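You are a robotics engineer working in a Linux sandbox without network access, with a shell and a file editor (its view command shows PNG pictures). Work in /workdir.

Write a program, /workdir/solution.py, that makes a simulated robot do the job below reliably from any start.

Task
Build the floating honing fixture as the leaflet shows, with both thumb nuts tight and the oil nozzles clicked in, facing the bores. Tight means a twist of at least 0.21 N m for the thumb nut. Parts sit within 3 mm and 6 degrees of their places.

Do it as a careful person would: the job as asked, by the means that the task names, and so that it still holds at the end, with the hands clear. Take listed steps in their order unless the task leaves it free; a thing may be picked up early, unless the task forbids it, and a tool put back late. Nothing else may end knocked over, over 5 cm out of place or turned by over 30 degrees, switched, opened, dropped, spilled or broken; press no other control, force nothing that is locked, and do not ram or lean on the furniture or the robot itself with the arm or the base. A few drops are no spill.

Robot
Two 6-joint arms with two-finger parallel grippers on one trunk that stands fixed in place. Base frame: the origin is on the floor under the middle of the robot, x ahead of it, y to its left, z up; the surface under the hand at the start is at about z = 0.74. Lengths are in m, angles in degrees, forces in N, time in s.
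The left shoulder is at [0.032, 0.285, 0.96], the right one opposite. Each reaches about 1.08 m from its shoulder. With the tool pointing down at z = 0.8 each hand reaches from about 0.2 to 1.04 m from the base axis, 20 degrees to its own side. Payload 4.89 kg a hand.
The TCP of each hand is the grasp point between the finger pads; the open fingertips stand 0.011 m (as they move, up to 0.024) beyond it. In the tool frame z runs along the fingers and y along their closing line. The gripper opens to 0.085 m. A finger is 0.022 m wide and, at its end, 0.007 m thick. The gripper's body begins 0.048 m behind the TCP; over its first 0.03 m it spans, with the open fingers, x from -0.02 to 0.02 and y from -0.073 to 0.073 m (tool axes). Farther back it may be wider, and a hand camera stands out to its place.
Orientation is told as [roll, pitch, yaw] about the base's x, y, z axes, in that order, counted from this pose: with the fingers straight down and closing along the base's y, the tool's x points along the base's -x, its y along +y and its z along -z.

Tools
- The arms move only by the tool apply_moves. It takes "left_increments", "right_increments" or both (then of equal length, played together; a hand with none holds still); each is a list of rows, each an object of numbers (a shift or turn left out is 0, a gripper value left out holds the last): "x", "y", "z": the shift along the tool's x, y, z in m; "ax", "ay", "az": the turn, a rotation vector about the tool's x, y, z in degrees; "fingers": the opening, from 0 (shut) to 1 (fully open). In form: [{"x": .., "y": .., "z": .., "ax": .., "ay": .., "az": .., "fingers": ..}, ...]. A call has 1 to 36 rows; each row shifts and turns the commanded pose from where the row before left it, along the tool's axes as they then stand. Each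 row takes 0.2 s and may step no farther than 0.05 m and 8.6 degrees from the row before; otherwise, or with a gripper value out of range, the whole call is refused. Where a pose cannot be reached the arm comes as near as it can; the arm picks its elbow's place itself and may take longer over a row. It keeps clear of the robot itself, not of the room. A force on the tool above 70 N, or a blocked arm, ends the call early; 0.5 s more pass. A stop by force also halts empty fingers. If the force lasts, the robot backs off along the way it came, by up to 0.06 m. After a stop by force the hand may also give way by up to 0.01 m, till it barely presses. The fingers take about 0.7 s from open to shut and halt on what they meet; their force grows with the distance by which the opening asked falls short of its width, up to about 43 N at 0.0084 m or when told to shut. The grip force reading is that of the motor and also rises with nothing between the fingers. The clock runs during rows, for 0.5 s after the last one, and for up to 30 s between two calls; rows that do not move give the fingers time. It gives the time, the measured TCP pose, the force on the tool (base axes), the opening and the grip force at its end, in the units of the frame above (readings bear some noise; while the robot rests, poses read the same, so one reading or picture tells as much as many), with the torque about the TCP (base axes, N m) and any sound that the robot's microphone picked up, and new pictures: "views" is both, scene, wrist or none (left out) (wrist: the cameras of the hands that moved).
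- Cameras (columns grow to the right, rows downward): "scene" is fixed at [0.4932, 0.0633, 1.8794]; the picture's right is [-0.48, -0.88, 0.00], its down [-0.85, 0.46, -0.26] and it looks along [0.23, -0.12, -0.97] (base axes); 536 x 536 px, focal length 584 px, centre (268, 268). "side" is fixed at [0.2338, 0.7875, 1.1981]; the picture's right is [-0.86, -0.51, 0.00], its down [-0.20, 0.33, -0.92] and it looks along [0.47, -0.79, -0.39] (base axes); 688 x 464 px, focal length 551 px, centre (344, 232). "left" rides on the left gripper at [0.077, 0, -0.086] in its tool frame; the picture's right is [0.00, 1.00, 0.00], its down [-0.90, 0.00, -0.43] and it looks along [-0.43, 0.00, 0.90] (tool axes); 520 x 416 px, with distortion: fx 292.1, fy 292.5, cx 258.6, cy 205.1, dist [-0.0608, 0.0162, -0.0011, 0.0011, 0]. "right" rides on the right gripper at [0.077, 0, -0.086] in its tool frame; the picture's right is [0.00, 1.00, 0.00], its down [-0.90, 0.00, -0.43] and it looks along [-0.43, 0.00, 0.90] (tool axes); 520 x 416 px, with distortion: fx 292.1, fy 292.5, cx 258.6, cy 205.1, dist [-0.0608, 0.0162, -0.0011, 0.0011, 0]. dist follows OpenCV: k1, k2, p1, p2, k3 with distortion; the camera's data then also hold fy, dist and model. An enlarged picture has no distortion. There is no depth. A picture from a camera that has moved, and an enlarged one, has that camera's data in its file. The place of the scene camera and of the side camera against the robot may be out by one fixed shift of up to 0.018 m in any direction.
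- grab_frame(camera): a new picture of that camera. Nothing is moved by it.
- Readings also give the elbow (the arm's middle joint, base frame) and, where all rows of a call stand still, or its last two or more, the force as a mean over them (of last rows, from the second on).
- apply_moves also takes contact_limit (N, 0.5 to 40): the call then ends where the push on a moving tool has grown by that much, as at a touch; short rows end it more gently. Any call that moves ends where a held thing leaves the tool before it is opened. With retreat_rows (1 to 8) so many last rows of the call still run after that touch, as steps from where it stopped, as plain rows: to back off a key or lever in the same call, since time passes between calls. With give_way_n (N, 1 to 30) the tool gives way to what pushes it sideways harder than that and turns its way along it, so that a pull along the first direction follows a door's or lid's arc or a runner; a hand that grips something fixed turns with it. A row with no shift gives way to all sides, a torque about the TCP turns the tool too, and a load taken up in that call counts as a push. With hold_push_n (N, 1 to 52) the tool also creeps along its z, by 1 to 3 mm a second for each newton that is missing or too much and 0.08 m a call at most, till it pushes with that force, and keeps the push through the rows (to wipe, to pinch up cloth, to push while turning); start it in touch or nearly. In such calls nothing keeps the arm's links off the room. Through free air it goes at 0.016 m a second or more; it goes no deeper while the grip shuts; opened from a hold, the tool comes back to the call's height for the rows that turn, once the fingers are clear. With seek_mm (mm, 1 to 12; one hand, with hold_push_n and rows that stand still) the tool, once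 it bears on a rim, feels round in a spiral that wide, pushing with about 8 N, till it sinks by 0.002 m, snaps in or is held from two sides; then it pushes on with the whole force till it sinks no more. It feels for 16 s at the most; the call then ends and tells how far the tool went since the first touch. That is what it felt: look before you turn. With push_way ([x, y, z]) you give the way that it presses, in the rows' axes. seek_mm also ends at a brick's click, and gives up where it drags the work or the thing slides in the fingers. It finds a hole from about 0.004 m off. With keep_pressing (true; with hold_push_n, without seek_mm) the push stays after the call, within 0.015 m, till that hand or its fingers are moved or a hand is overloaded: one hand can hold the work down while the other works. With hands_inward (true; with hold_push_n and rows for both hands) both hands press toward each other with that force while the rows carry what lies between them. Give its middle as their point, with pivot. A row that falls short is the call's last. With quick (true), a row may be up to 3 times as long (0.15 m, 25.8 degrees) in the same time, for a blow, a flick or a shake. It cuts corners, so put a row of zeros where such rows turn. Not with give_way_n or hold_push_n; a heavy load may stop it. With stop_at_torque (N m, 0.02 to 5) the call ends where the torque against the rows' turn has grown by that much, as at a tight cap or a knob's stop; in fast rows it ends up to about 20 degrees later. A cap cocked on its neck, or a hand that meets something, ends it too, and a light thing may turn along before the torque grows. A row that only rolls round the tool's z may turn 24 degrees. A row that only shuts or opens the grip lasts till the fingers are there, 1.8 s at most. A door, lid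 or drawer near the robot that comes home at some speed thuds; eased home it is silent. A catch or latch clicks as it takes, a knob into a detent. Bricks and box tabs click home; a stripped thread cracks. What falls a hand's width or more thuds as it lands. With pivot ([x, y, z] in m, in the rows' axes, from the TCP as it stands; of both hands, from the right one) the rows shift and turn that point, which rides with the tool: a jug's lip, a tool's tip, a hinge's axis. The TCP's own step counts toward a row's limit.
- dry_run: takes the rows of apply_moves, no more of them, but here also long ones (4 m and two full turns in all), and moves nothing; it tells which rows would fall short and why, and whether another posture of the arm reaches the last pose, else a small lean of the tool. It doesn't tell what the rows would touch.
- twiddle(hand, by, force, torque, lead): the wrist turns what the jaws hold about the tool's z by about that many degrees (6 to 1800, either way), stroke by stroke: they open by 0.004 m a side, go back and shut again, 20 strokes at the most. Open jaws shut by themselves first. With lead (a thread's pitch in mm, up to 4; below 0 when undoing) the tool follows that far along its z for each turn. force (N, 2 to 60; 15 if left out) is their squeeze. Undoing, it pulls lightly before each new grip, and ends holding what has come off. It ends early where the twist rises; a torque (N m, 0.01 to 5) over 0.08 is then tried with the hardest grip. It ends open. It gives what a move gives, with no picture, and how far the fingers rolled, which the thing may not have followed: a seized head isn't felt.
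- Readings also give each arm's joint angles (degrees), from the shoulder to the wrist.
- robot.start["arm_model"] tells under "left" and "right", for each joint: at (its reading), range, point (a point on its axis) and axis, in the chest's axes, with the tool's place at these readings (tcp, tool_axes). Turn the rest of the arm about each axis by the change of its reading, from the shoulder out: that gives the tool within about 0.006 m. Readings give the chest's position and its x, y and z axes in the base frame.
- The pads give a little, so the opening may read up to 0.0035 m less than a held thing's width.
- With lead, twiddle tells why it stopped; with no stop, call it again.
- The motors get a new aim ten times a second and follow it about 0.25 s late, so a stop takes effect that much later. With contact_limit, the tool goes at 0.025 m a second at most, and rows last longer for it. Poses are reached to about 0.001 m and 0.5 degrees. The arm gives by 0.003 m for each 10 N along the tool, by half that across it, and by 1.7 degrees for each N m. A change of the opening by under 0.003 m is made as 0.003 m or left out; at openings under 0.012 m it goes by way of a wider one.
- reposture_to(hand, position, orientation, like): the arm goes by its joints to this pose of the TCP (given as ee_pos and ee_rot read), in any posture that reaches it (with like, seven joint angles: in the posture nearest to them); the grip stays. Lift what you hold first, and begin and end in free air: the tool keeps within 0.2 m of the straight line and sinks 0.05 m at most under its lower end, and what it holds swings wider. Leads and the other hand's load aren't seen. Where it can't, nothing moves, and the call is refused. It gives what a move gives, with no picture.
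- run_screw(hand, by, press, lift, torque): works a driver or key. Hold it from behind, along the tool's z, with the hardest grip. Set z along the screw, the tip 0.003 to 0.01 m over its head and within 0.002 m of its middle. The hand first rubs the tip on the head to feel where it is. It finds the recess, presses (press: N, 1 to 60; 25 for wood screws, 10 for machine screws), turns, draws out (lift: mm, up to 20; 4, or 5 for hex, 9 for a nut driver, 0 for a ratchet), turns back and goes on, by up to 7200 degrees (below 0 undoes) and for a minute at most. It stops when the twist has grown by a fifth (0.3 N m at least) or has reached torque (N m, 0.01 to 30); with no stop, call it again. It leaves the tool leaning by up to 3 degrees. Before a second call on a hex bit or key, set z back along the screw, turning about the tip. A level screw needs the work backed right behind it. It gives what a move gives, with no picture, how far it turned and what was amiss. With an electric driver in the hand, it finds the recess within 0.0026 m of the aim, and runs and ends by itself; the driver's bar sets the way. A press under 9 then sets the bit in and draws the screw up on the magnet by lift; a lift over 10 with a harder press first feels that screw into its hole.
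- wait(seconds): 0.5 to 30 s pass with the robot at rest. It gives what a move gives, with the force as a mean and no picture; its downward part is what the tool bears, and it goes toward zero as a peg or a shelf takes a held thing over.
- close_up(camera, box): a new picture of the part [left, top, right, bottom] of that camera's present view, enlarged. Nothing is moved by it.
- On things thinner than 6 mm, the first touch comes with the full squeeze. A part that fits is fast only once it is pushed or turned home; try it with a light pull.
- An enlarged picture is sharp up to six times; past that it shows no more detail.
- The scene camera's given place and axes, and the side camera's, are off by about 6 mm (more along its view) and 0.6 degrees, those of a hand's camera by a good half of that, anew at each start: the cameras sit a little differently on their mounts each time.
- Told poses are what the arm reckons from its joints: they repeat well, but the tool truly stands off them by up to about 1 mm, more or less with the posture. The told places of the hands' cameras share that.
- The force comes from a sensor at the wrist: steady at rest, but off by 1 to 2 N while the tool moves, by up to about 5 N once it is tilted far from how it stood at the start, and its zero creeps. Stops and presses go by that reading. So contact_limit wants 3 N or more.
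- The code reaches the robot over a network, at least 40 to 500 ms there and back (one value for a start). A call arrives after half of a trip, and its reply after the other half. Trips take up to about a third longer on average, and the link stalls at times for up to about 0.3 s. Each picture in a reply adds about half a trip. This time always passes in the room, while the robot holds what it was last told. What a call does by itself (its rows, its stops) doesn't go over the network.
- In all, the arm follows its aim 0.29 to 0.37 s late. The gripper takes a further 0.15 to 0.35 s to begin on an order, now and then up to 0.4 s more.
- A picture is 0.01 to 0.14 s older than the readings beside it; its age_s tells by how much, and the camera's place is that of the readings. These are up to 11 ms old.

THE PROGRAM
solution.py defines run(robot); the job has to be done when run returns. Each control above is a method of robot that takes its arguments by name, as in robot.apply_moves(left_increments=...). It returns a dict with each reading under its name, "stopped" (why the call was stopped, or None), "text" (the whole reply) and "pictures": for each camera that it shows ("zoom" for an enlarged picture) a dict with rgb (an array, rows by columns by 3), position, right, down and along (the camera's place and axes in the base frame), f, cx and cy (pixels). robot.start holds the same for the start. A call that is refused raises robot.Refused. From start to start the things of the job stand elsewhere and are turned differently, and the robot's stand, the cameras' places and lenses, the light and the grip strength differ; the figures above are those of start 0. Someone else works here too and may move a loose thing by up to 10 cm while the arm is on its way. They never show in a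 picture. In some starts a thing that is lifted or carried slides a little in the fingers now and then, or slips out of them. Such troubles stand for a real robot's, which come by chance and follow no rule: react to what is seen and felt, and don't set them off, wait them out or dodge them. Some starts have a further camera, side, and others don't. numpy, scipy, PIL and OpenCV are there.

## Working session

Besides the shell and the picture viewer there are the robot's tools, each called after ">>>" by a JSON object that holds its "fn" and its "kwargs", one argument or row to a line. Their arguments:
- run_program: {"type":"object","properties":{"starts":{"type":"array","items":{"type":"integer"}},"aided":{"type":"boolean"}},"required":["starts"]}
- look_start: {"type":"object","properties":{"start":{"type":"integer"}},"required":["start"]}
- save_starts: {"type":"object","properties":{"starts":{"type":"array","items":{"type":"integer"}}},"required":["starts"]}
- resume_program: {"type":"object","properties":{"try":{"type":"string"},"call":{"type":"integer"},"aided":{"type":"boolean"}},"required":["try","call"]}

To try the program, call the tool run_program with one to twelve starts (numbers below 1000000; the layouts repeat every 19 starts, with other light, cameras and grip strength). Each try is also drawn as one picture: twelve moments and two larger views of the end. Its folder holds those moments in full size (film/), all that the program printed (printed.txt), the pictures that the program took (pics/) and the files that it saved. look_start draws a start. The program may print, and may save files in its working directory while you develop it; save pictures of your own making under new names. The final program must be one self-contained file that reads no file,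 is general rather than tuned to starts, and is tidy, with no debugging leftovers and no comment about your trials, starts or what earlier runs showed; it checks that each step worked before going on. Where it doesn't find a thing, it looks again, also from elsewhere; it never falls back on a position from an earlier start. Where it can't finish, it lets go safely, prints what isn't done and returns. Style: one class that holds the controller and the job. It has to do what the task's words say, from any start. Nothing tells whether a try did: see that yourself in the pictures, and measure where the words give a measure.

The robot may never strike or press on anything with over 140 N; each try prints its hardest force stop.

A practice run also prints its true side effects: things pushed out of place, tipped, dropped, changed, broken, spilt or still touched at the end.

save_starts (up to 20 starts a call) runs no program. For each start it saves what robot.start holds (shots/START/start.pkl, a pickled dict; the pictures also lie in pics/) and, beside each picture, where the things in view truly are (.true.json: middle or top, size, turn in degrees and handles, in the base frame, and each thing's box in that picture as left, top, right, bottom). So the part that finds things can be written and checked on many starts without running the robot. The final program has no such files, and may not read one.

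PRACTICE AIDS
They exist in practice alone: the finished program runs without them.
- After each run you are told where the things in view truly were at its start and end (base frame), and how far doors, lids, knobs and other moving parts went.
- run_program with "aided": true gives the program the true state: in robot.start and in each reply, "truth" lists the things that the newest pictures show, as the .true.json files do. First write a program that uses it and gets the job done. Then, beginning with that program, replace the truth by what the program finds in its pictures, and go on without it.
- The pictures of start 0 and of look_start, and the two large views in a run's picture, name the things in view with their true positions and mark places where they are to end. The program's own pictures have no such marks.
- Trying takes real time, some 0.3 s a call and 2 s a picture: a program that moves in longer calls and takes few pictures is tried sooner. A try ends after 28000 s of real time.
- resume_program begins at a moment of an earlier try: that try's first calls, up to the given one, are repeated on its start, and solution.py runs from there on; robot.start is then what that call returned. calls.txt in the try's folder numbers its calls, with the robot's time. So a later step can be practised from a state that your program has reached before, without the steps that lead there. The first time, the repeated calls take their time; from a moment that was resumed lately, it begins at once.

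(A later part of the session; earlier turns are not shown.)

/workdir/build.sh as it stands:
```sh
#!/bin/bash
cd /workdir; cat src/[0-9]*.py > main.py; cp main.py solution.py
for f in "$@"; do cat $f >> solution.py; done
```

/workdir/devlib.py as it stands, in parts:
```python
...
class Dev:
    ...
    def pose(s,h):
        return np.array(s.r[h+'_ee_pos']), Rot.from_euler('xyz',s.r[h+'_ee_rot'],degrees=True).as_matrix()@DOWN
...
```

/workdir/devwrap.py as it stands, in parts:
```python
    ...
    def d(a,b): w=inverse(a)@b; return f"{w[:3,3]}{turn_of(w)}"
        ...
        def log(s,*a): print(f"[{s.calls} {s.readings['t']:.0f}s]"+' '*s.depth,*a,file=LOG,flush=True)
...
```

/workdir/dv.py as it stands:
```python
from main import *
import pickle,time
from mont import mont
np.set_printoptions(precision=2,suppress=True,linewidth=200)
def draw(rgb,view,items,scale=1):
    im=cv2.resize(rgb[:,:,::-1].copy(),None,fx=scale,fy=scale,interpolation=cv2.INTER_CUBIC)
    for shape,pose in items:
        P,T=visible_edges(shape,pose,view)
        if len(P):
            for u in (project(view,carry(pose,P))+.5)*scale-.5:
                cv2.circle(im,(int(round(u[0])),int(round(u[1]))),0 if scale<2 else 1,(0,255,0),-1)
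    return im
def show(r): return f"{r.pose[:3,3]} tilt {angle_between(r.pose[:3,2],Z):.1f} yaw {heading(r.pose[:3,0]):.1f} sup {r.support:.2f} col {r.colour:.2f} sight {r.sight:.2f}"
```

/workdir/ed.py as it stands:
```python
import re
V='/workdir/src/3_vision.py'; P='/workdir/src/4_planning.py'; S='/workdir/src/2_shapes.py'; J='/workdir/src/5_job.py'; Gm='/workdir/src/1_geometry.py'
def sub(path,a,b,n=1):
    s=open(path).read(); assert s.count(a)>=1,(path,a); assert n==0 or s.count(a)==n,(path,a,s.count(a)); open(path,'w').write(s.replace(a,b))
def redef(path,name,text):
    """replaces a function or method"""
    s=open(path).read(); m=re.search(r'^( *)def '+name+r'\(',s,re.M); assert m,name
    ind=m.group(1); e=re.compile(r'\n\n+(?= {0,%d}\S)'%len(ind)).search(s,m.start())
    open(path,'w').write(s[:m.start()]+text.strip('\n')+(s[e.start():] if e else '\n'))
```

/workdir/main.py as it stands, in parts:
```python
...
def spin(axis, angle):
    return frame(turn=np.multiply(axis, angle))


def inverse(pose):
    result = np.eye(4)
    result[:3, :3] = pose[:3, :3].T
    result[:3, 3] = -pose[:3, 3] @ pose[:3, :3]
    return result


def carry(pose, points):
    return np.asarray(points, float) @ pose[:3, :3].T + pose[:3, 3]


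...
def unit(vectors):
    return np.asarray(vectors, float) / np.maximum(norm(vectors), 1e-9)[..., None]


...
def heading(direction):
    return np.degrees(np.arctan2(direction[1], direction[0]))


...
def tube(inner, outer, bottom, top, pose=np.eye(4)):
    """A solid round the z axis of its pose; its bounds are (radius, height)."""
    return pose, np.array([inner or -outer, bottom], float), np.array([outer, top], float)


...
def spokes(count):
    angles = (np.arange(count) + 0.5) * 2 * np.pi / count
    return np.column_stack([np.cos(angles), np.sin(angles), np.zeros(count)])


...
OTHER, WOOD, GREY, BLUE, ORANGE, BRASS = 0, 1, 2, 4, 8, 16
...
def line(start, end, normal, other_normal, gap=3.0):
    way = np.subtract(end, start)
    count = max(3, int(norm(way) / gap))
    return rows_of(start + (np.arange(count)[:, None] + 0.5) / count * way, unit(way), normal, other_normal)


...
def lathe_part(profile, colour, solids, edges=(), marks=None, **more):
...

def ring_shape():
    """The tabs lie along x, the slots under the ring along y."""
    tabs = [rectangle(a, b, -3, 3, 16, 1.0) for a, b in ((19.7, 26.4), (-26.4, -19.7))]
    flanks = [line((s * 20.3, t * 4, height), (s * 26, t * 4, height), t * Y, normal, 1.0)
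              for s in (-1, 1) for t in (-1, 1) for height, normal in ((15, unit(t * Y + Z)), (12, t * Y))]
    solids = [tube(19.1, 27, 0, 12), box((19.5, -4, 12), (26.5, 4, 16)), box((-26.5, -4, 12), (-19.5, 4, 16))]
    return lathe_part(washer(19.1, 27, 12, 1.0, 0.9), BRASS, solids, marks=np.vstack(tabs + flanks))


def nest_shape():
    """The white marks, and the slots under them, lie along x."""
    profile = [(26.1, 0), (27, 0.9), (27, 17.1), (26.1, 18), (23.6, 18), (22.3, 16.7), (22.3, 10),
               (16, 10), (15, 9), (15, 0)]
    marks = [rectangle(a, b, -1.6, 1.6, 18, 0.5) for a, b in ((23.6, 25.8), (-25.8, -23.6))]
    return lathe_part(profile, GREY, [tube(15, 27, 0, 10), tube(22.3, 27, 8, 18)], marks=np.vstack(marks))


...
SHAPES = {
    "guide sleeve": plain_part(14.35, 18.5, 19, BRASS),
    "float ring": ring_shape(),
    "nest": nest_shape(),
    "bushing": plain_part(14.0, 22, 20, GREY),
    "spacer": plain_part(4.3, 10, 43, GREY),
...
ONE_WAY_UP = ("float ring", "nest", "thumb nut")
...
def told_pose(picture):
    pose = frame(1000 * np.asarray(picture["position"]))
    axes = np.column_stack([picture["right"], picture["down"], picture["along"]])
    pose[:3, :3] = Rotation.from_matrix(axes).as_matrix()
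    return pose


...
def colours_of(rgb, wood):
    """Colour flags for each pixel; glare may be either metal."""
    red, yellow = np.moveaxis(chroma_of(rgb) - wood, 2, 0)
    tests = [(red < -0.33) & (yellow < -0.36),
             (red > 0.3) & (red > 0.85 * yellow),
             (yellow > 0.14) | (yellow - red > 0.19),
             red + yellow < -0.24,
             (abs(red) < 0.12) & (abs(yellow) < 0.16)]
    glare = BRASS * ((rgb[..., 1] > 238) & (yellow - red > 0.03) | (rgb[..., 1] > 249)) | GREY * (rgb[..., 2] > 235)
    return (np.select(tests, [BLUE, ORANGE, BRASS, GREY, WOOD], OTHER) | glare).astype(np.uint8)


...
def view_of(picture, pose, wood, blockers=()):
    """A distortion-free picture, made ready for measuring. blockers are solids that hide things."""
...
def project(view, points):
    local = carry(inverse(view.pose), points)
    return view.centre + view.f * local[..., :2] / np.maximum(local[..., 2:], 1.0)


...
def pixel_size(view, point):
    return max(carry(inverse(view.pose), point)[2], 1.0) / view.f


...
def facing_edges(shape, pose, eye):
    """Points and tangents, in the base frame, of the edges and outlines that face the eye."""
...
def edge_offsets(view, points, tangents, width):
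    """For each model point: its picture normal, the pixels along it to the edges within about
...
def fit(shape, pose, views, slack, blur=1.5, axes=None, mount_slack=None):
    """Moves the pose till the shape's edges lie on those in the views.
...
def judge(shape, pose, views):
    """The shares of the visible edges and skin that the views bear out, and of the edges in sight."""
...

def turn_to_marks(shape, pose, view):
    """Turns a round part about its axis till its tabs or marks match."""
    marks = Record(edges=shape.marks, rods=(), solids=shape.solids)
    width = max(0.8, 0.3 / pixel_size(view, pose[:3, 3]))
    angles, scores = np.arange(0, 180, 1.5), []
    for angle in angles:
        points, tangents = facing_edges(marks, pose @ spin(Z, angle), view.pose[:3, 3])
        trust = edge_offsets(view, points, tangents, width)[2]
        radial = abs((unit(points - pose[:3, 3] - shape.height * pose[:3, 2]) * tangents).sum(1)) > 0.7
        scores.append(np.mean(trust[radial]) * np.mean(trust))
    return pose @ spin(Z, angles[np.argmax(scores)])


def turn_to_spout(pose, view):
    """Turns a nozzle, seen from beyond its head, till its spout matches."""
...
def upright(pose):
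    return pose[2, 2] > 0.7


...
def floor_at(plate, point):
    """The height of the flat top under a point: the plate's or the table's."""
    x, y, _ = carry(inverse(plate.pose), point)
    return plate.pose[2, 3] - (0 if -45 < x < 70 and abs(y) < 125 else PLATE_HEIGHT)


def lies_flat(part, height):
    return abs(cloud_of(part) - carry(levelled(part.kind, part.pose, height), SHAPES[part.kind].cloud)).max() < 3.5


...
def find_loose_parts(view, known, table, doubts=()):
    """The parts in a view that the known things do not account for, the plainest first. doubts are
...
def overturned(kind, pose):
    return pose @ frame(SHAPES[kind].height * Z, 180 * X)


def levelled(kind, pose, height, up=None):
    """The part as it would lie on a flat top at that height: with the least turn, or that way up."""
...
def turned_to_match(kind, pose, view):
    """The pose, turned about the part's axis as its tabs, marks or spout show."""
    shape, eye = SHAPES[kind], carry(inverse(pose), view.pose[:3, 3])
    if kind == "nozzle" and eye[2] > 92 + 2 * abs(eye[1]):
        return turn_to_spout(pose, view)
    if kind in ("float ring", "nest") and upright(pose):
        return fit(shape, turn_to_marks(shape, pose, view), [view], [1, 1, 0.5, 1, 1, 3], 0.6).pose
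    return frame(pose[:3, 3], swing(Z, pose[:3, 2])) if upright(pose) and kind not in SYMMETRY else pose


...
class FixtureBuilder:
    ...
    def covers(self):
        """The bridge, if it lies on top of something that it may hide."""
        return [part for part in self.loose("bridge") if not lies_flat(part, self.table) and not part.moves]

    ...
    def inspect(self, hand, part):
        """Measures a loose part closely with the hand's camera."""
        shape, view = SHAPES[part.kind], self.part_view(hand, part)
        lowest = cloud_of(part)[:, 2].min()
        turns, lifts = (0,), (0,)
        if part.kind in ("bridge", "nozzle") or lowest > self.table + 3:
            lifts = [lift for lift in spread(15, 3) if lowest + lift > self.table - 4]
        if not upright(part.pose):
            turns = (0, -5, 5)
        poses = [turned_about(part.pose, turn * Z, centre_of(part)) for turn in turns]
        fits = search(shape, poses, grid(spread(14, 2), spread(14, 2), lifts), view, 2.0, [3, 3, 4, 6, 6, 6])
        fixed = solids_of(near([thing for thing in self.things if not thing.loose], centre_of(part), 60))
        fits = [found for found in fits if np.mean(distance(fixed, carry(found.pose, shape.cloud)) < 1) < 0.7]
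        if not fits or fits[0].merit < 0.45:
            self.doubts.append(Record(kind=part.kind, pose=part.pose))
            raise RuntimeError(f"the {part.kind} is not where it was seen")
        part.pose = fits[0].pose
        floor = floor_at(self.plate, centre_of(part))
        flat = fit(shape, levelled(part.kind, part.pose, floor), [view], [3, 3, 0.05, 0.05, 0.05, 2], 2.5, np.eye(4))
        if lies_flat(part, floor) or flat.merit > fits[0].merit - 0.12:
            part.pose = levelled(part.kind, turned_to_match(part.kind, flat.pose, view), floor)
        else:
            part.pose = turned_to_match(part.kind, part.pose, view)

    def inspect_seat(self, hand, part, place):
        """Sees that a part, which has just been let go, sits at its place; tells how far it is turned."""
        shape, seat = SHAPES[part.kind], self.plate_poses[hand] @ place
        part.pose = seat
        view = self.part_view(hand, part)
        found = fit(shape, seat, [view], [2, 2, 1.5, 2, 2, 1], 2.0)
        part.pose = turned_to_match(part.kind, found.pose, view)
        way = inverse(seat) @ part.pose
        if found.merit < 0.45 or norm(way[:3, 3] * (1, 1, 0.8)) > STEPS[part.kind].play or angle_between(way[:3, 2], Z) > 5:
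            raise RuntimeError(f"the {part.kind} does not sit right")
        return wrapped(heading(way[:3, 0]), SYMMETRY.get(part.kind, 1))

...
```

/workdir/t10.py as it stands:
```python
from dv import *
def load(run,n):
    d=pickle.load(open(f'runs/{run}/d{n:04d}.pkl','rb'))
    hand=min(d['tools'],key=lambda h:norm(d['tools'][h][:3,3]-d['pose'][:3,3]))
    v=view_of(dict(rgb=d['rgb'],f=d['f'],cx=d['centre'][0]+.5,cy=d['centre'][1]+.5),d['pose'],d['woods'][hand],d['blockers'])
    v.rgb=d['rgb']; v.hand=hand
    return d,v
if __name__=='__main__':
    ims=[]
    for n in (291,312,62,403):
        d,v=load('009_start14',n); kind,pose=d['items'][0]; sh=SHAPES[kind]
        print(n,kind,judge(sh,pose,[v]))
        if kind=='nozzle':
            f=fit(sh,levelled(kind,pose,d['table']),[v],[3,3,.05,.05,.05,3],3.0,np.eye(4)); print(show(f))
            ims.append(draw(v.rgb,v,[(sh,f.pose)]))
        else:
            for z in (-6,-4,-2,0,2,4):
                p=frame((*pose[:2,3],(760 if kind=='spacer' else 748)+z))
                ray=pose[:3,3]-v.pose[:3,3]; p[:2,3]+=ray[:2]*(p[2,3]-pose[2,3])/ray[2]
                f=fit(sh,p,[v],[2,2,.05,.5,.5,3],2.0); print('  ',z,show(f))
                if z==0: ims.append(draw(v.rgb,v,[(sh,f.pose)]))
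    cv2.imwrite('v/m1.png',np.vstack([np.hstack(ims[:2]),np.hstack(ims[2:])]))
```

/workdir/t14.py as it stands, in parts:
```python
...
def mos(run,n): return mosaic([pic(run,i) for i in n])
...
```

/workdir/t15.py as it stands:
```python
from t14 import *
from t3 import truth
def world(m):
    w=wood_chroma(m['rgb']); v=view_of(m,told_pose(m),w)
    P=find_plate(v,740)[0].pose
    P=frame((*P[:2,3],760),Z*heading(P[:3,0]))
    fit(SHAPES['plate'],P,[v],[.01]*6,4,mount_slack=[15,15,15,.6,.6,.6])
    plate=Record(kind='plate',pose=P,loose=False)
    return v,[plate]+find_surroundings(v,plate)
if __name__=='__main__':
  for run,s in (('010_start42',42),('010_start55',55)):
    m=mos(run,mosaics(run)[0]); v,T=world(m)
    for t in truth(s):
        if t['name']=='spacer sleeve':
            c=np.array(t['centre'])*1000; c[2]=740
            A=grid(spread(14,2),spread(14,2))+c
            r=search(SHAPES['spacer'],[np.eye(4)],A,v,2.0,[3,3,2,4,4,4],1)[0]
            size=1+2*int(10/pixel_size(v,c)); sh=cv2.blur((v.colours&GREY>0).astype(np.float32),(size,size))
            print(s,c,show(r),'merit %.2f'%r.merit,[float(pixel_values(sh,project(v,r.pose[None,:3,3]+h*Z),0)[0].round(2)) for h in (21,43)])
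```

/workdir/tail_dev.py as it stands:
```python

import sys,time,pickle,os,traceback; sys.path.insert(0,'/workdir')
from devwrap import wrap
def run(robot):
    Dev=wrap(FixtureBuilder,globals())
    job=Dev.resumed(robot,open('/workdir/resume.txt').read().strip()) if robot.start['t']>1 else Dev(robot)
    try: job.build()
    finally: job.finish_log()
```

View /workdir/v/m1.png

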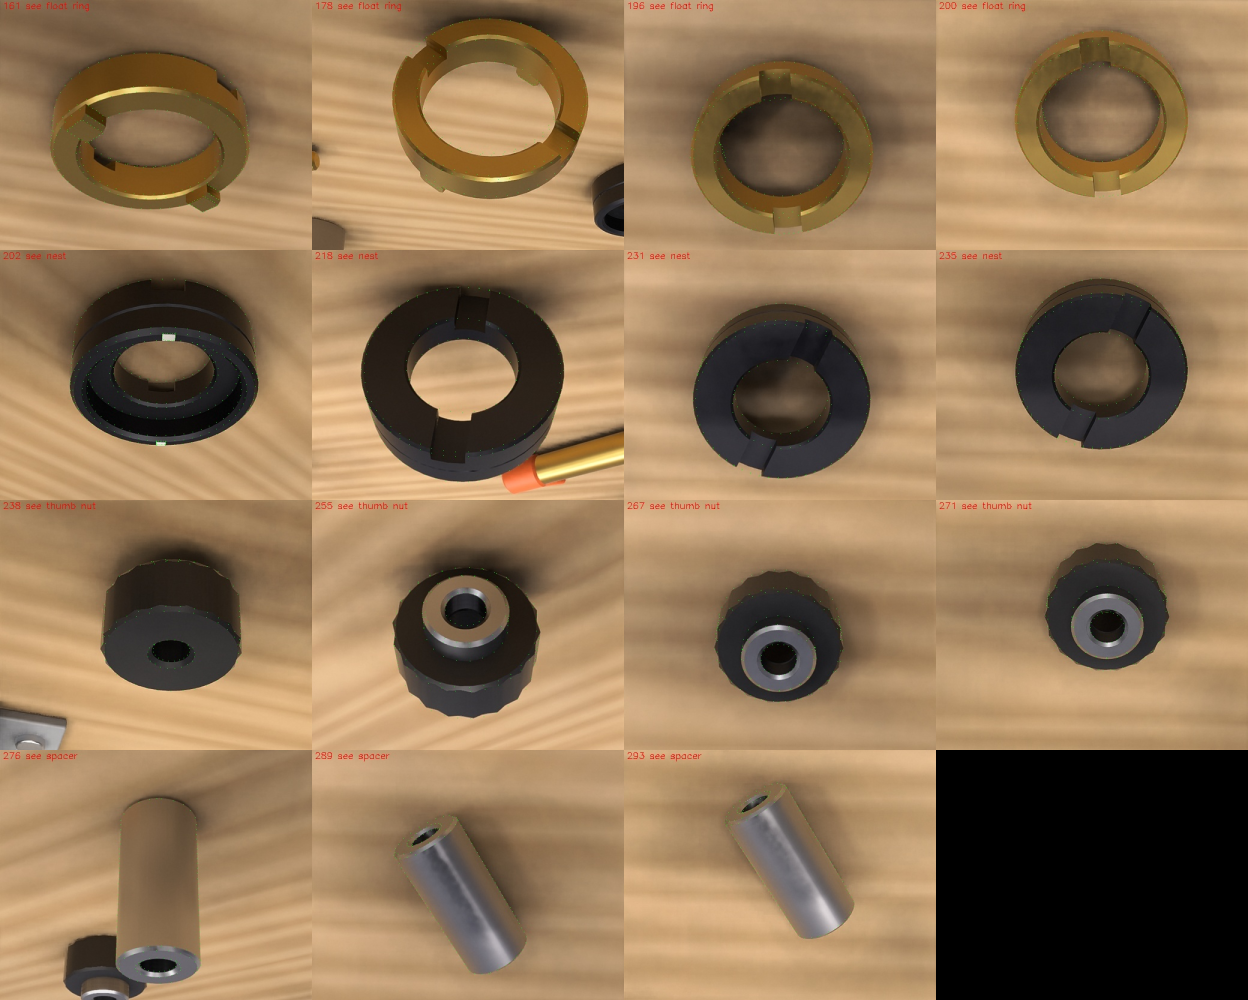

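```bash
cd /workdir && python3 - <<'EOF'
from ed import *
sub(S,'''def ring_shape():''','''def slots(way, inner, outer):
    """The rims of the two slots across the underside of a ring."""
    side = np.cross(Z, way) * 4.3
    return [line(s * (inner + 1) * way + t * side, s * (outer - 1.3) * way + t * side, -Z, -Z, 0.5)
            for s, t in product((-1, 1), repeat=2)]


def ring_shape():''')
sub(S,'marks=np.vstack(tabs + flanks))','marks=np.vstack(tabs + flanks + slots(Y, 19.1, 27)))')
sub(S,'''    return lathe_part(profile, GREY, [tube(15, 27, 0, 10), tube(22.3, 27, 8, 18)], marks=np.vstack(marks))''',
'''    solids = [tube(15, 27, 0, 10), tube(22.3, 27, 8, 18)]
    return lathe_part(profile, GREY, solids, marks=np.vstack(marks + slots(X, 15, 27)))''')
redef(V,'turn_to_marks','''
def turn_to_marks(shape, pose, view):
    """Turns a round part about its axis till its tabs, marks or slots match."""
    width = max(0.8, 0.3 / pixel_size(view, pose[:3, 3]))
    on_top = carry(inverse(pose), view.pose[:3, 3])[2] > 0
    marks = Record(edges=shape.marks[(shape.marks[:, 2] > 0) == on_top], rods=())
    angles, scores = np.arange(0, 180, 1.5), []
    for angle in angles:
        points, tangents = facing_edges(marks, pose @ spin(Z, angle), view.pose[:3, 3])
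        trust = edge_offsets(view, points, tangents, width)[2]
        radial = abs(unit(np.cross(pose[:3, 2], points - pose[:3, 3])) * tangents).sum(1) < 0.7
        scores.append(np.mean(trust[radial]) * np.mean(trust))
    return pose @ spin(Z, angles[np.argmax(scores)])
''')
sub(V,"radial = abs(unit(np.cross(pose[:3, 2], points - pose[:3, 3])) * tangents).sum(1) < 0.7","radial = abs((unit(np.cross(pose[:3, 2], points - pose[:3, 3])) * tangents).sum(1)) < 0.7")
sub(P,'if kind in ("float ring", "nest") and upright(pose):','if kind in ("float ring", "nest") and abs(pose[2, 2]) > 0.7:')
EOF
./build.sh tail_dev.py; cat > t18.py <<'EOF'
from t10 import *
import glob
for f in sorted(glob.glob('runs/013*/d*see*.jpg'))+sorted(glob.glob('runs/010*/d*see*.jpg'))+sorted(glob.glob('runs/009*/d*see*.jpg')):
    if not any(k in f for k in('ring','nest','nut')): continue
    run=f.split('/')[1]; n=int(f.split('/d')[1][:4]); d,v=load(run,n); kind,pose=d['items'][0]; sh=SHAPES[kind]
    if abs(pose[2,2])<.7: continue
    R=[]
    for p in (pose,overturned(kind,pose)):
        p=fit(sh,p,[v],[2,2,3,3,3,1],2.0).pose
        r=fit(sh,turned_to_match(kind,p,v),[v],[1,1,1,1,1,1],.8); R.append(r)
    print(run,n,kind,'UP' if pose[2,2]>0 else 'FLIPPED','%.2f %.2f  diff %.2f'%(R[0].merit,R[1].merit,R[0].merit-R[1].merit),'z %.1f %.1f'%tuple(carry(r.pose,sh.cloud)[:,2].min() for r in R))
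EOF
python3 t18.py
cat > t19.py <<'EOF'
from t15 import *
import main
run='013_start43'
sc=json.load(open('runs/010_start43/pics/000_scene.json')); N=[int(f.split('/')[-1][:3]) for f in sorted(glob.glob(f'runs/{run}/pics/*_zoom.json')) if np.allclose(json.load(open(f))['position'],sc['position'],atol=1e-3)]
m=mos(run,N[-9:]); ck=pickle.load(open(f'runs/{run}/ck304.pkl','rb'))
v=view_of(m,told_pose(m)@ck['corrections']['scene'],ck['woods']['scene'])
old=main.find_parts
def spy(kind,*a):
    F=old(kind,*a)
    if kind=='float ring':
        for f in F[:3]: print(kind,a[-1],show(f),'%.2f'%f.merit)
    return F
main.find_parts=spy
L=find_loose_parts(v,[t for t in ck['things'] if not t.loose],ck['table'])
print([(p.kind,round(p.merit,2)) for p in L])
u=project(v,np.array([[560,120,745]]))[0].astype(int); cv2.imwrite('v/m1.png',m['rgb'][max(0,u[1]-200):u[1]+200,max(0,u[0]-300):u[0]+300,::-1])
EOF
python3 t19.py
```

```text
013_start43 161 float ring UP 0.85 0.76  diff 0.10 z 740.1 736.3
013_start43 196 float ring FLIPPED 0.83 0.71  diff 0.12 z 740.3 744.1
013_start43 200 float ring FLIPPED 0.84 0.72  diff 0.12 z 740.9 744.7
013_start43 202 nest UP 0.82 0.60  diff 0.22 z 740.1 739.5
013_start43 231 nest FLIPPED 0.78 0.40  diff 0.38 z 739.6 737.9
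013_start43 235 nest FLIPPED 0.79 0.40  diff 0.39 z 740.9 739.5
013_start43 238 thumb nut UP 0.87 0.55  diff 0.31 z 739.9 745.6
013_start43 267 thumb nut FLIPPED 0.84 0.69  diff 0.15 z 737.2 732.1
013_start43 271 thumb nut FLIPPED 0.87 0.69  diff 0.18 z 738.9 733.3
010_start42 124 float ring UP 0.88 0.81  diff 0.07 z 740.5 736.9
010_start42 144 float ring UP 0.84 0.80  diff 0.04 z 740.2 735.7
010_start42 158 float ring UP 0.88 0.82  diff 0.06 z 740.1 736.5
010_start42 176 nest UP 0.86 0.72  diff 0.14 z 740.0 735.6
010_start42 197 nest UP 0.85 0.75  diff 0.10 z 740.0 738.1
010_start42 199 nest UP 0.85 0.72  diff 0.14 z 740.1 735.2
010_start43 161 float ring UP 0.85 0.80  diff 0.04 z 739.3 735.6
010_start43 163 float ring UP 0.83 0.79  diff 0.04 z 740.0 736.4
010_start43 182 float ring UP 0.81 0.79  diff 0.02 z 739.9 735.3
010_start43 186 float ring UP 0.82 0.78  diff 0.03 z 738.8 734.9
010_start43 198 float ring UP 0.85 0.79  diff 0.05 z 739.8 736.4
010_start43 219 nest UP 0.83 0.67  diff 0.16 z 739.8 739.1
010_start43 221 nest UP 0.81 0.65  diff 0.16 z 738.9 736.6
010_start43 240 nest UP 0.83 0.70  diff 0.14 z 738.9 737.3
010_start43 243 nest UP 0.82 0.66  diff 0.17 z 739.1 737.4
010_start43 369 thumb nut UP 0.84 0.58  diff 0.26 z 739.2 744.9
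010_start43 393 thumb nut UP 0.84 0.58  diff 0.26 z 738.4 743.8
010_start43 413 thumb nut UP 0.84 0.58  diff 0.26 z 738.6 744.1
010_start43 430 thumb nut UP 0.82 0.55  diff 0.27 z 738.3 744.1
010_start55 119 float ring UP 0.84 0.75  diff 0.09 z 740.8 737.3
010_start55 138 float ring UP 0.82 0.78  diff 0.04 z 740.3 736.2
010_start55 140 float ring UP 0.84 0.77  diff 0.07 z 740.6 736.6
010_start55 160 nest UP 0.83 0.67  diff 0.15 z 740.7 736.5
010_start55 174 nest UP 0.80 0.65  diff 0.15 z 739.9 737.6
010_start55 196 nest UP 0.83 0.65  diff 0.17 z 740.8 736.6
010_start55 211 nest UP 0.80 0.67  diff 0.13 z 740.2 736.9
009_start14 88 float ring UP 0.83 0.78  diff 0.05 z 740.6 737.0
009_start14 90 float ring UP 0.84 0.80  diff 0.04 z 740.6 737.0
009_start14 107 float ring UP 0.82 0.82  diff 0.00 z 761.0 757.3
009_start14 111 float ring UP 0.81 0.76  diff 0.05 z 740.7 736.8
009_start14 113 float ring UP 0.80 0.78  diff 0.02 z 741.0 737.4
009_start14 130 float ring UP 0.85 0.85  diff 0.00 z 761.1 757.4
009_start14 132 nest UP 0.80 0.72  diff 0.09 z 740.4 740.0
009_start14 149 nest UP 0.82 0.75  diff 0.07 z 772.2 770.7
009_start14 152 nest UP 0.82 0.74  diff 0.08 z 740.6 740.1
009_start14 168 nest UP 0.81 0.70  diff 0.11 z 739.8 739.5
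009_start14 186 nest UP 0.81 0.70  diff 0.12 z 772.0 771.5
009_start14 338 thumb nut UP 0.82 0.64  diff 0.19 z 739.0 744.6
009_start14 359 thumb nut UP 0.83 0.68  diff 0.16 z 813.6 819.3
009_start14 362 thumb nut UP 0.82 0.65  diff 0.17 z 739.7 745.2
009_start14 378 thumb nut UP 0.83 0.74  diff 0.09 z 738.7 743.9
009_start14 399 thumb nut UP 0.82 0.74  diff 0.07 z 813.8 818.7
float ring False [1117.06  384.36  740.31] tilt 3.3 yaw -6.9 sup 0.81 col 0.95 sight 0.99 0.78
float ring False [1113.23  376.13  739.71] tilt 7.4 yaw -5.1 sup 0.48 col 0.62 sight 0.97 0.35
float ring False [1125.06  381.64  739.95] tilt 6.7 yaw -1.2 sup 0.41 col 0.52 sight 0.99 0.27
float ring True [531.09 219.56 756.37] tilt 177.6 yaw 1.5 sup 0.51 col 0.40 sight 0.91 0.30
float ring True [530.8  214.93 755.39] tilt 178.2 yaw 0.1 sup 0.47 col 0.40 sight 0.91 0.27
float ring True [526.49 221.85 740.4 ] tilt 2.0 yaw 4.1 sup 0.77 col 0.00 sight 0.99 0.23
[('bridge', np.float64(0.86)), ('nozzle', np.float64(0.87)), ('nozzle', np.float64(0.71)), ('float ring', np.float64(0.78)), ('nest', np.float64(0.96)), ('bushing', np.float64(0.88)), ('bushing', np.float64(0.85)), ('thumb nut', np.float64(0.88)), ('thumb nut', np.float64(0.81)), ('spacer', np.float64(0.74)), ('nest', np.float64(0.66)), ('spacer', np.float64(0.59))]
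```

View /workdir/v/m1.png

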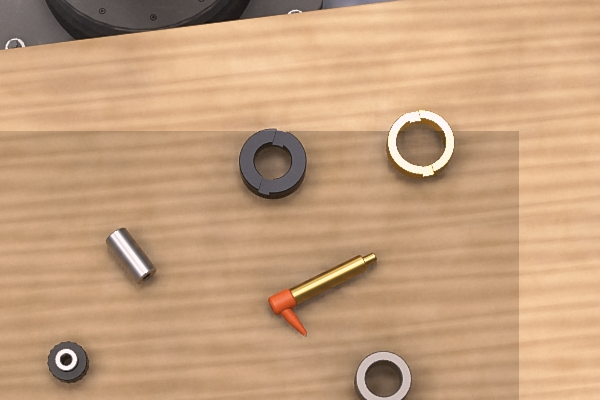

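```bash
cd /workdir && cat >> t19.py <<'EOF'
v=view_of(m,told_pose(m)@ck['corrections']['scene'],ck['woods']['scene'])
pts=np.array([526.5,221.9,752.4])+23*spokes(6); u=project(v,pts).round().astype(int)
print(m['rgb'][u[:,1],u[:,0]].tolist(),v.colours[u[:,1],u[:,0]],ck['woods']['scene'])
EOF
python3 t19.py | tail -1
```

```text
[[255, 247, 226], [254, 246, 227], [255, 248, 248], [255, 247, 247], [252, 243, 234], [255, 249, 232]] [2 2 2 2 2 2] [0.22 0.26]
```

```bash
cd /workdir && python3 - <<'EOF'
from ed import *
sub(V,'''    glare = BRASS * ((rgb[..., 1] > 238) & (yellow - red > 0.03) | (rgb[..., 1] > 249)) | GREY * (rgb[..., 2] > 235)
''','''    glare = (BRASS | GREY) * (rgb[..., 1] > 238)
''')
s=open(P).read()
s+='''

def settled(kind, pose, view, floor):
    """A part's pose as a close view shows it: flat on the floor, unless the view speaks against that."""
    shape = SHAPES[kind]
    free = fit(shape, pose, [view], [3, 3, 4, 6, 6, 6], 2.0)
    flat = fit(shape, levelled(kind, free.pose, floor), [view], [3, 3, 0.05, 0.05, 0.05, 2], 2.5, np.eye(4))
    if lies_flat(kind, free.pose, floor) or flat.merit > free.merit - 0.12:
        return levelled(kind, turned_to_match(kind, flat.pose, view), floor)
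    return turned_to_match(kind, free.pose, view)


def true_pose(kind, pose, view, floor):
    """The settled pose, overturned if the view shows the part to be the other way up."""
    poses = [pose] + [overturned(kind, pose)] * (kind in ONE_WAY_UP and abs(pose[2, 2]) > 0.7)
    return max((settled(kind, each, view, floor) for each in poses),
               key=lambda each: judge(SHAPES[kind], each, [view])["merit"] + 0.06 * upright(each))
'''
open(P,'w').write(s)
sub(P,'''(kind in ONE_WAY_UP and abs(pose[2, 2]) > 0.7)
    return max''','''(kind in ONE_WAY_UP and bool(abs(pose[2, 2]) > 0.7))
    return max''')
redef(P,'lies_flat','''
def lies_flat(kind, pose, height):
    cloud = SHAPES[kind].cloud
    return abs(carry(pose, cloud) - carry(levelled(kind, pose, height), cloud)).max() < 3.5
''')
sub(J,'not lies_flat(part, self.table)','not lies_flat("bridge", part.pose, self.table)')
s=open(J).read(); a=s.index('        part.pose = fits[0].pose\n'); b=s.index('\n    def inspect_seat')
open(J,'w').write(s[:a]+'''        floor = floor_at(self.plate, carry(fits[0].pose, shape.middle))
        part.pose = true_pose(part.kind, fits[0].pose, view, floor)
'''+s[b:])
EOF
./build.sh tail_dev.py; cat > t18.py <<'EOF'
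from t10 import *
import glob
D={}
for f in sorted(glob.glob('runs/013*/d*see*.jpg'))+sorted(glob.glob('runs/010*/d*see*.jpg'))+sorted(glob.glob('runs/009*/d*see*.jpg')):
    if not any(k in f for k in('ring','nest','nut')): continue
    run=f.split('/')[1]; n=int(f.split('/d')[1][:4]); d,v=load(run,n); kind,pose=d['items'][0]; sh=SHAPES[kind]
    if abs(pose[2,2])<.7 or carry(pose,sh.cloud)[:,2].min()>745: continue
    R=[judge(sh,settled(kind,p,v,d['table']),[v])['merit'] for p in (pose,overturned(kind,pose))]
    D.setdefault((kind,bool(pose[2,2]>0)),[]).append(round(float(R[0]-R[1]),2))
    assert upright(true_pose(kind,overturned(kind,pose),v,d['table']))==upright(pose),f
for k in D: print(k,D[k])
EOF
python3 t18.py; python3 t19.py | tail -2 | head -1
```

```text
[('bridge', np.float64(0.86)), ('nozzle', np.float64(0.87)), ('nozzle', np.float64(0.74)), ('float ring', np.float64(0.78)), ('float ring', np.float64(0.74)), ('nest', np.float64(0.96)), ('bushing', np.float64(0.88)), ('bushing', np.float64(0.85)), ('thumb nut', np.float64(0.88)), ('thumb nut', np.float64(0.81)), ('spacer', np.float64(0.74)), ('nest', np.float64(0.66)), ('spacer', np.float64(0.59))]Traceback (most recent call last):
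  File "/workdir/t18.py", line 10, in <module>
    assert upright(true_pose(kind,overturned(kind,pose),v,d['table']))==upright(pose),f
           ^^^^^^^^^^^^^^^^^^^^^^^^^^^^^^^^^^^^^^^^^^^^^^^^^^^^^^^^^^^^^^^^^^^^^^^^^^
AssertionError: runs/013_start43/d0200_see_float_ring.jpg
```

```bash
cd /workdir && sed -i 's/    assert upright(\(.*\))==upright(pose),f/    if upright(\1)!=upright(pose): print("WRONG",f,R)/' t18.py && python3 t18.py; python3 - <<'EOF'
import sys; sys.path.insert(0,'/workdir')
from t10 import *
for n in (196,200):
    d,v=load('013_start43',n); kind,pose=d['items'][0]; sh=SHAPES[kind]
    for p in (pose,overturned(kind,pose)):
        free=fit(sh,p,[v],[3,3,4,6,6,6],2.0); q=settled(kind,p,v,d['table']); print(n,show(free),'|',q[:3,3],q[2,2],heading(q[:3,0]),judge(sh,q,[v])['merit'])
EOF
```

```text
WRONG runs/013_start43/d0200_see_float_ring.jpg [np.float64(0.7129937474019761), np.float64(0.723864864112119)]
('float ring', True) [0.06, 0.09, 0.08, 0.15, 0.01, -0.01, 0.03, 0.02, -0.0, 0.05, 0.16, 0.1, 0.12, 0.09, 0.06, 0.03]
('float ring', False) [0.06, -0.01]
('nest', True) [0.21, 0.07, 0.03, 0.05, 0.21, 0.17, 0.1, 0.13, 0.01, 0.1, 0.01, 0.03, 0.04, -0.01, 0.1]
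('nest', False) [0.34, 0.34]
('thumb nut', True) [0.42, 0.37, 0.33, 0.35, 0.28, 0.26, 0.27, 0.13]
('thumb nut', False) [0.07, 0.17]
196 [529.52 220.56 756.41] tilt 179.4 yaw 95.3 sup 0.85 col 0.96 sight 0.89 | [529.62 220.54 755.98] -1.0 95.26509740144809 0.7688526771536451
196 [529.65 220.55 744.4 ] tilt 0.6 yaw 109.8 sup 0.66 col 0.96 sight 0.98 | [529.64 220.55 744.4 ] 0.9999426649932902 -175.17589442390312 0.7046909858543914
200 [528.06 220.26 757.  ] tilt 179.4 yaw 95.0 sup 0.86 col 0.96 sight 0.90 | [528.22 220.23 755.98] -0.9999999999999999 94.93444760507562 0.7129937474019761
200 [528.21 220.23 744.96] tilt 0.6 yaw 106.6 sup 0.69 col 0.95 sight 0.98 | [528.19 220.23 744.97] 0.999946312672391 -174.92906636524583 0.723864864112119
```

```bash
cd /workdir && python3 - <<'EOF'
from ed import *
redef(P,'settled','''
def side_up(kind, found, view, floor):
    """The fit of a part whose two faces differ, overturned if the view bears that out better."""
    shape, fits = SHAPES[kind], []
    for pose in (found.pose, overturned(kind, found.pose)):
        pose = turned_to_match(kind, fit(shape, pose, [view], [2, 2, 3, 3, 3, 1], 2.0).pose, view)
        fits.append(fit(shape, pose, [view], [1] * 6, 0.8))
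        gap = abs(carry(fits[-1].pose, shape.cloud)[:, 2].min() - floor)
        fits[-1].odds = fits[-1].merit + 0.05 * upright(pose) - 0.015 * min(gap, 4)
    return max(fits, key=lambda each: each.odds)
''')
redef(P,'true_pose','''
def settled(kind, found, view, floor):
    """A part's pose from its fit in a close view: flat on the floor, unless the view speaks against that."""
    if kind in ONE_WAY_UP and abs(found.pose[2, 2]) > 0.7:
        found = side_up(kind, found, view, floor)
    flat = fit(SHAPES[kind], levelled(kind, found.pose, floor), [view], [3, 3, 0.05, 0.05, 0.05, 2], 2.5, np.eye(4))
    if lies_flat(kind, found.pose, floor) or flat.merit > found.merit - 0.12:
        return levelled(kind, turned_to_match(kind, flat.pose, view), floor)
    return turned_to_match(kind, found.pose, view)
''')
sub(J,'true_pose(part.kind, fits[0].pose, view, floor)','settled(part.kind, fits[0], view, floor)')
EOF
./build.sh tail_dev.py; cat > t18.py <<'EOF'
from t10 import *
import glob,main
D={}; old=main.fit; got=[]
def spy(*a,**k): got.append(old(*a,**k)); return got[-1]
main.fit=spy
for f in sorted(glob.glob('runs/013*/d*see*.jpg'))+sorted(glob.glob('runs/010*/d*see*.jpg'))+sorted(glob.glob('runs/009*/d*see*.jpg')):
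    if not any(k in f for k in('ring','nest','nut')): continue
    run=f.split('/')[1]; n=int(f.split('/d')[1][:4]); d,v=load(run,n); kind,pose=d['items'][0]; sh=SHAPES[kind]
    if abs(pose[2,2])<.7: continue
    got.clear(); side_up(kind,Record(pose=pose),v,d['table']); R=[g.odds for g in got if hasattr(g,'odds')]
    D.setdefault((kind,bool(pose[2,2]>0)),[]).append(round(float(R[0]-R[1]),2))
for k in D: print(k,D[k])
EOF
python3 t18.py
```

```text
('float ring', True) [0.2, 0.14, 0.13, 0.14, 0.14, 0.15, 0.13, 0.13, 0.15, 0.16, 0.13, 0.15, 0.13, 0.12, 0.05, 0.13, 0.09, 0.05]
('float ring', False) [0.12, 0.11]
('nest', True) [0.28, 0.24, 0.16, 0.24, 0.22, 0.24, 0.21, 0.24, 0.24, 0.23, 0.25, 0.21, 0.13, 0.12, 0.12, 0.16, 0.17]
('nest', False) [0.35, 0.33]
('thumb nut', True) [0.42, 0.36, 0.35, 0.34, 0.35, 0.28, 0.21, 0.28, 0.18, 0.12]
('thumb nut', False) [0.12, 0.17]
```

```bash
cd /workdir && cat > rep.py <<'EOF'
"""short report of runs: python3 rep.py 014"""
import glob,sys,re
for d in sorted(glob.glob(f'runs/{sys.argv[1]}*')):
    try: L=open(d+'/log.txt').read().split('\n')
    except Exception as e: print(d,e); continue
    s=int(d.split('start')[1]); print('==',d,'layout',s%19,L[-2] if len(L)>1 else '','asides',sum('ASIDE' in l for l in L),'|',open(d+'/printed.txt').read().strip().split('\n')[-1][:150] if glob.glob(d+'/printed.txt') else '')
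    for l in L:
        if '!!!' in l or 'lack {\'' in l or ('heard' in l and 'snap' not in l): print('   ',l[:60]+' ... '+l[-60:] if len(l)>140 else l)
EOF
./build.sh tail_dev.py; (while true; do echo "$(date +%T) $(free -m | awk '/Mem/{print $3}') $(ps aux | grep -c 'pytho[n]')"; sleep 60; done > mem.log 2>&1 &)
```

```text
(no output)
```

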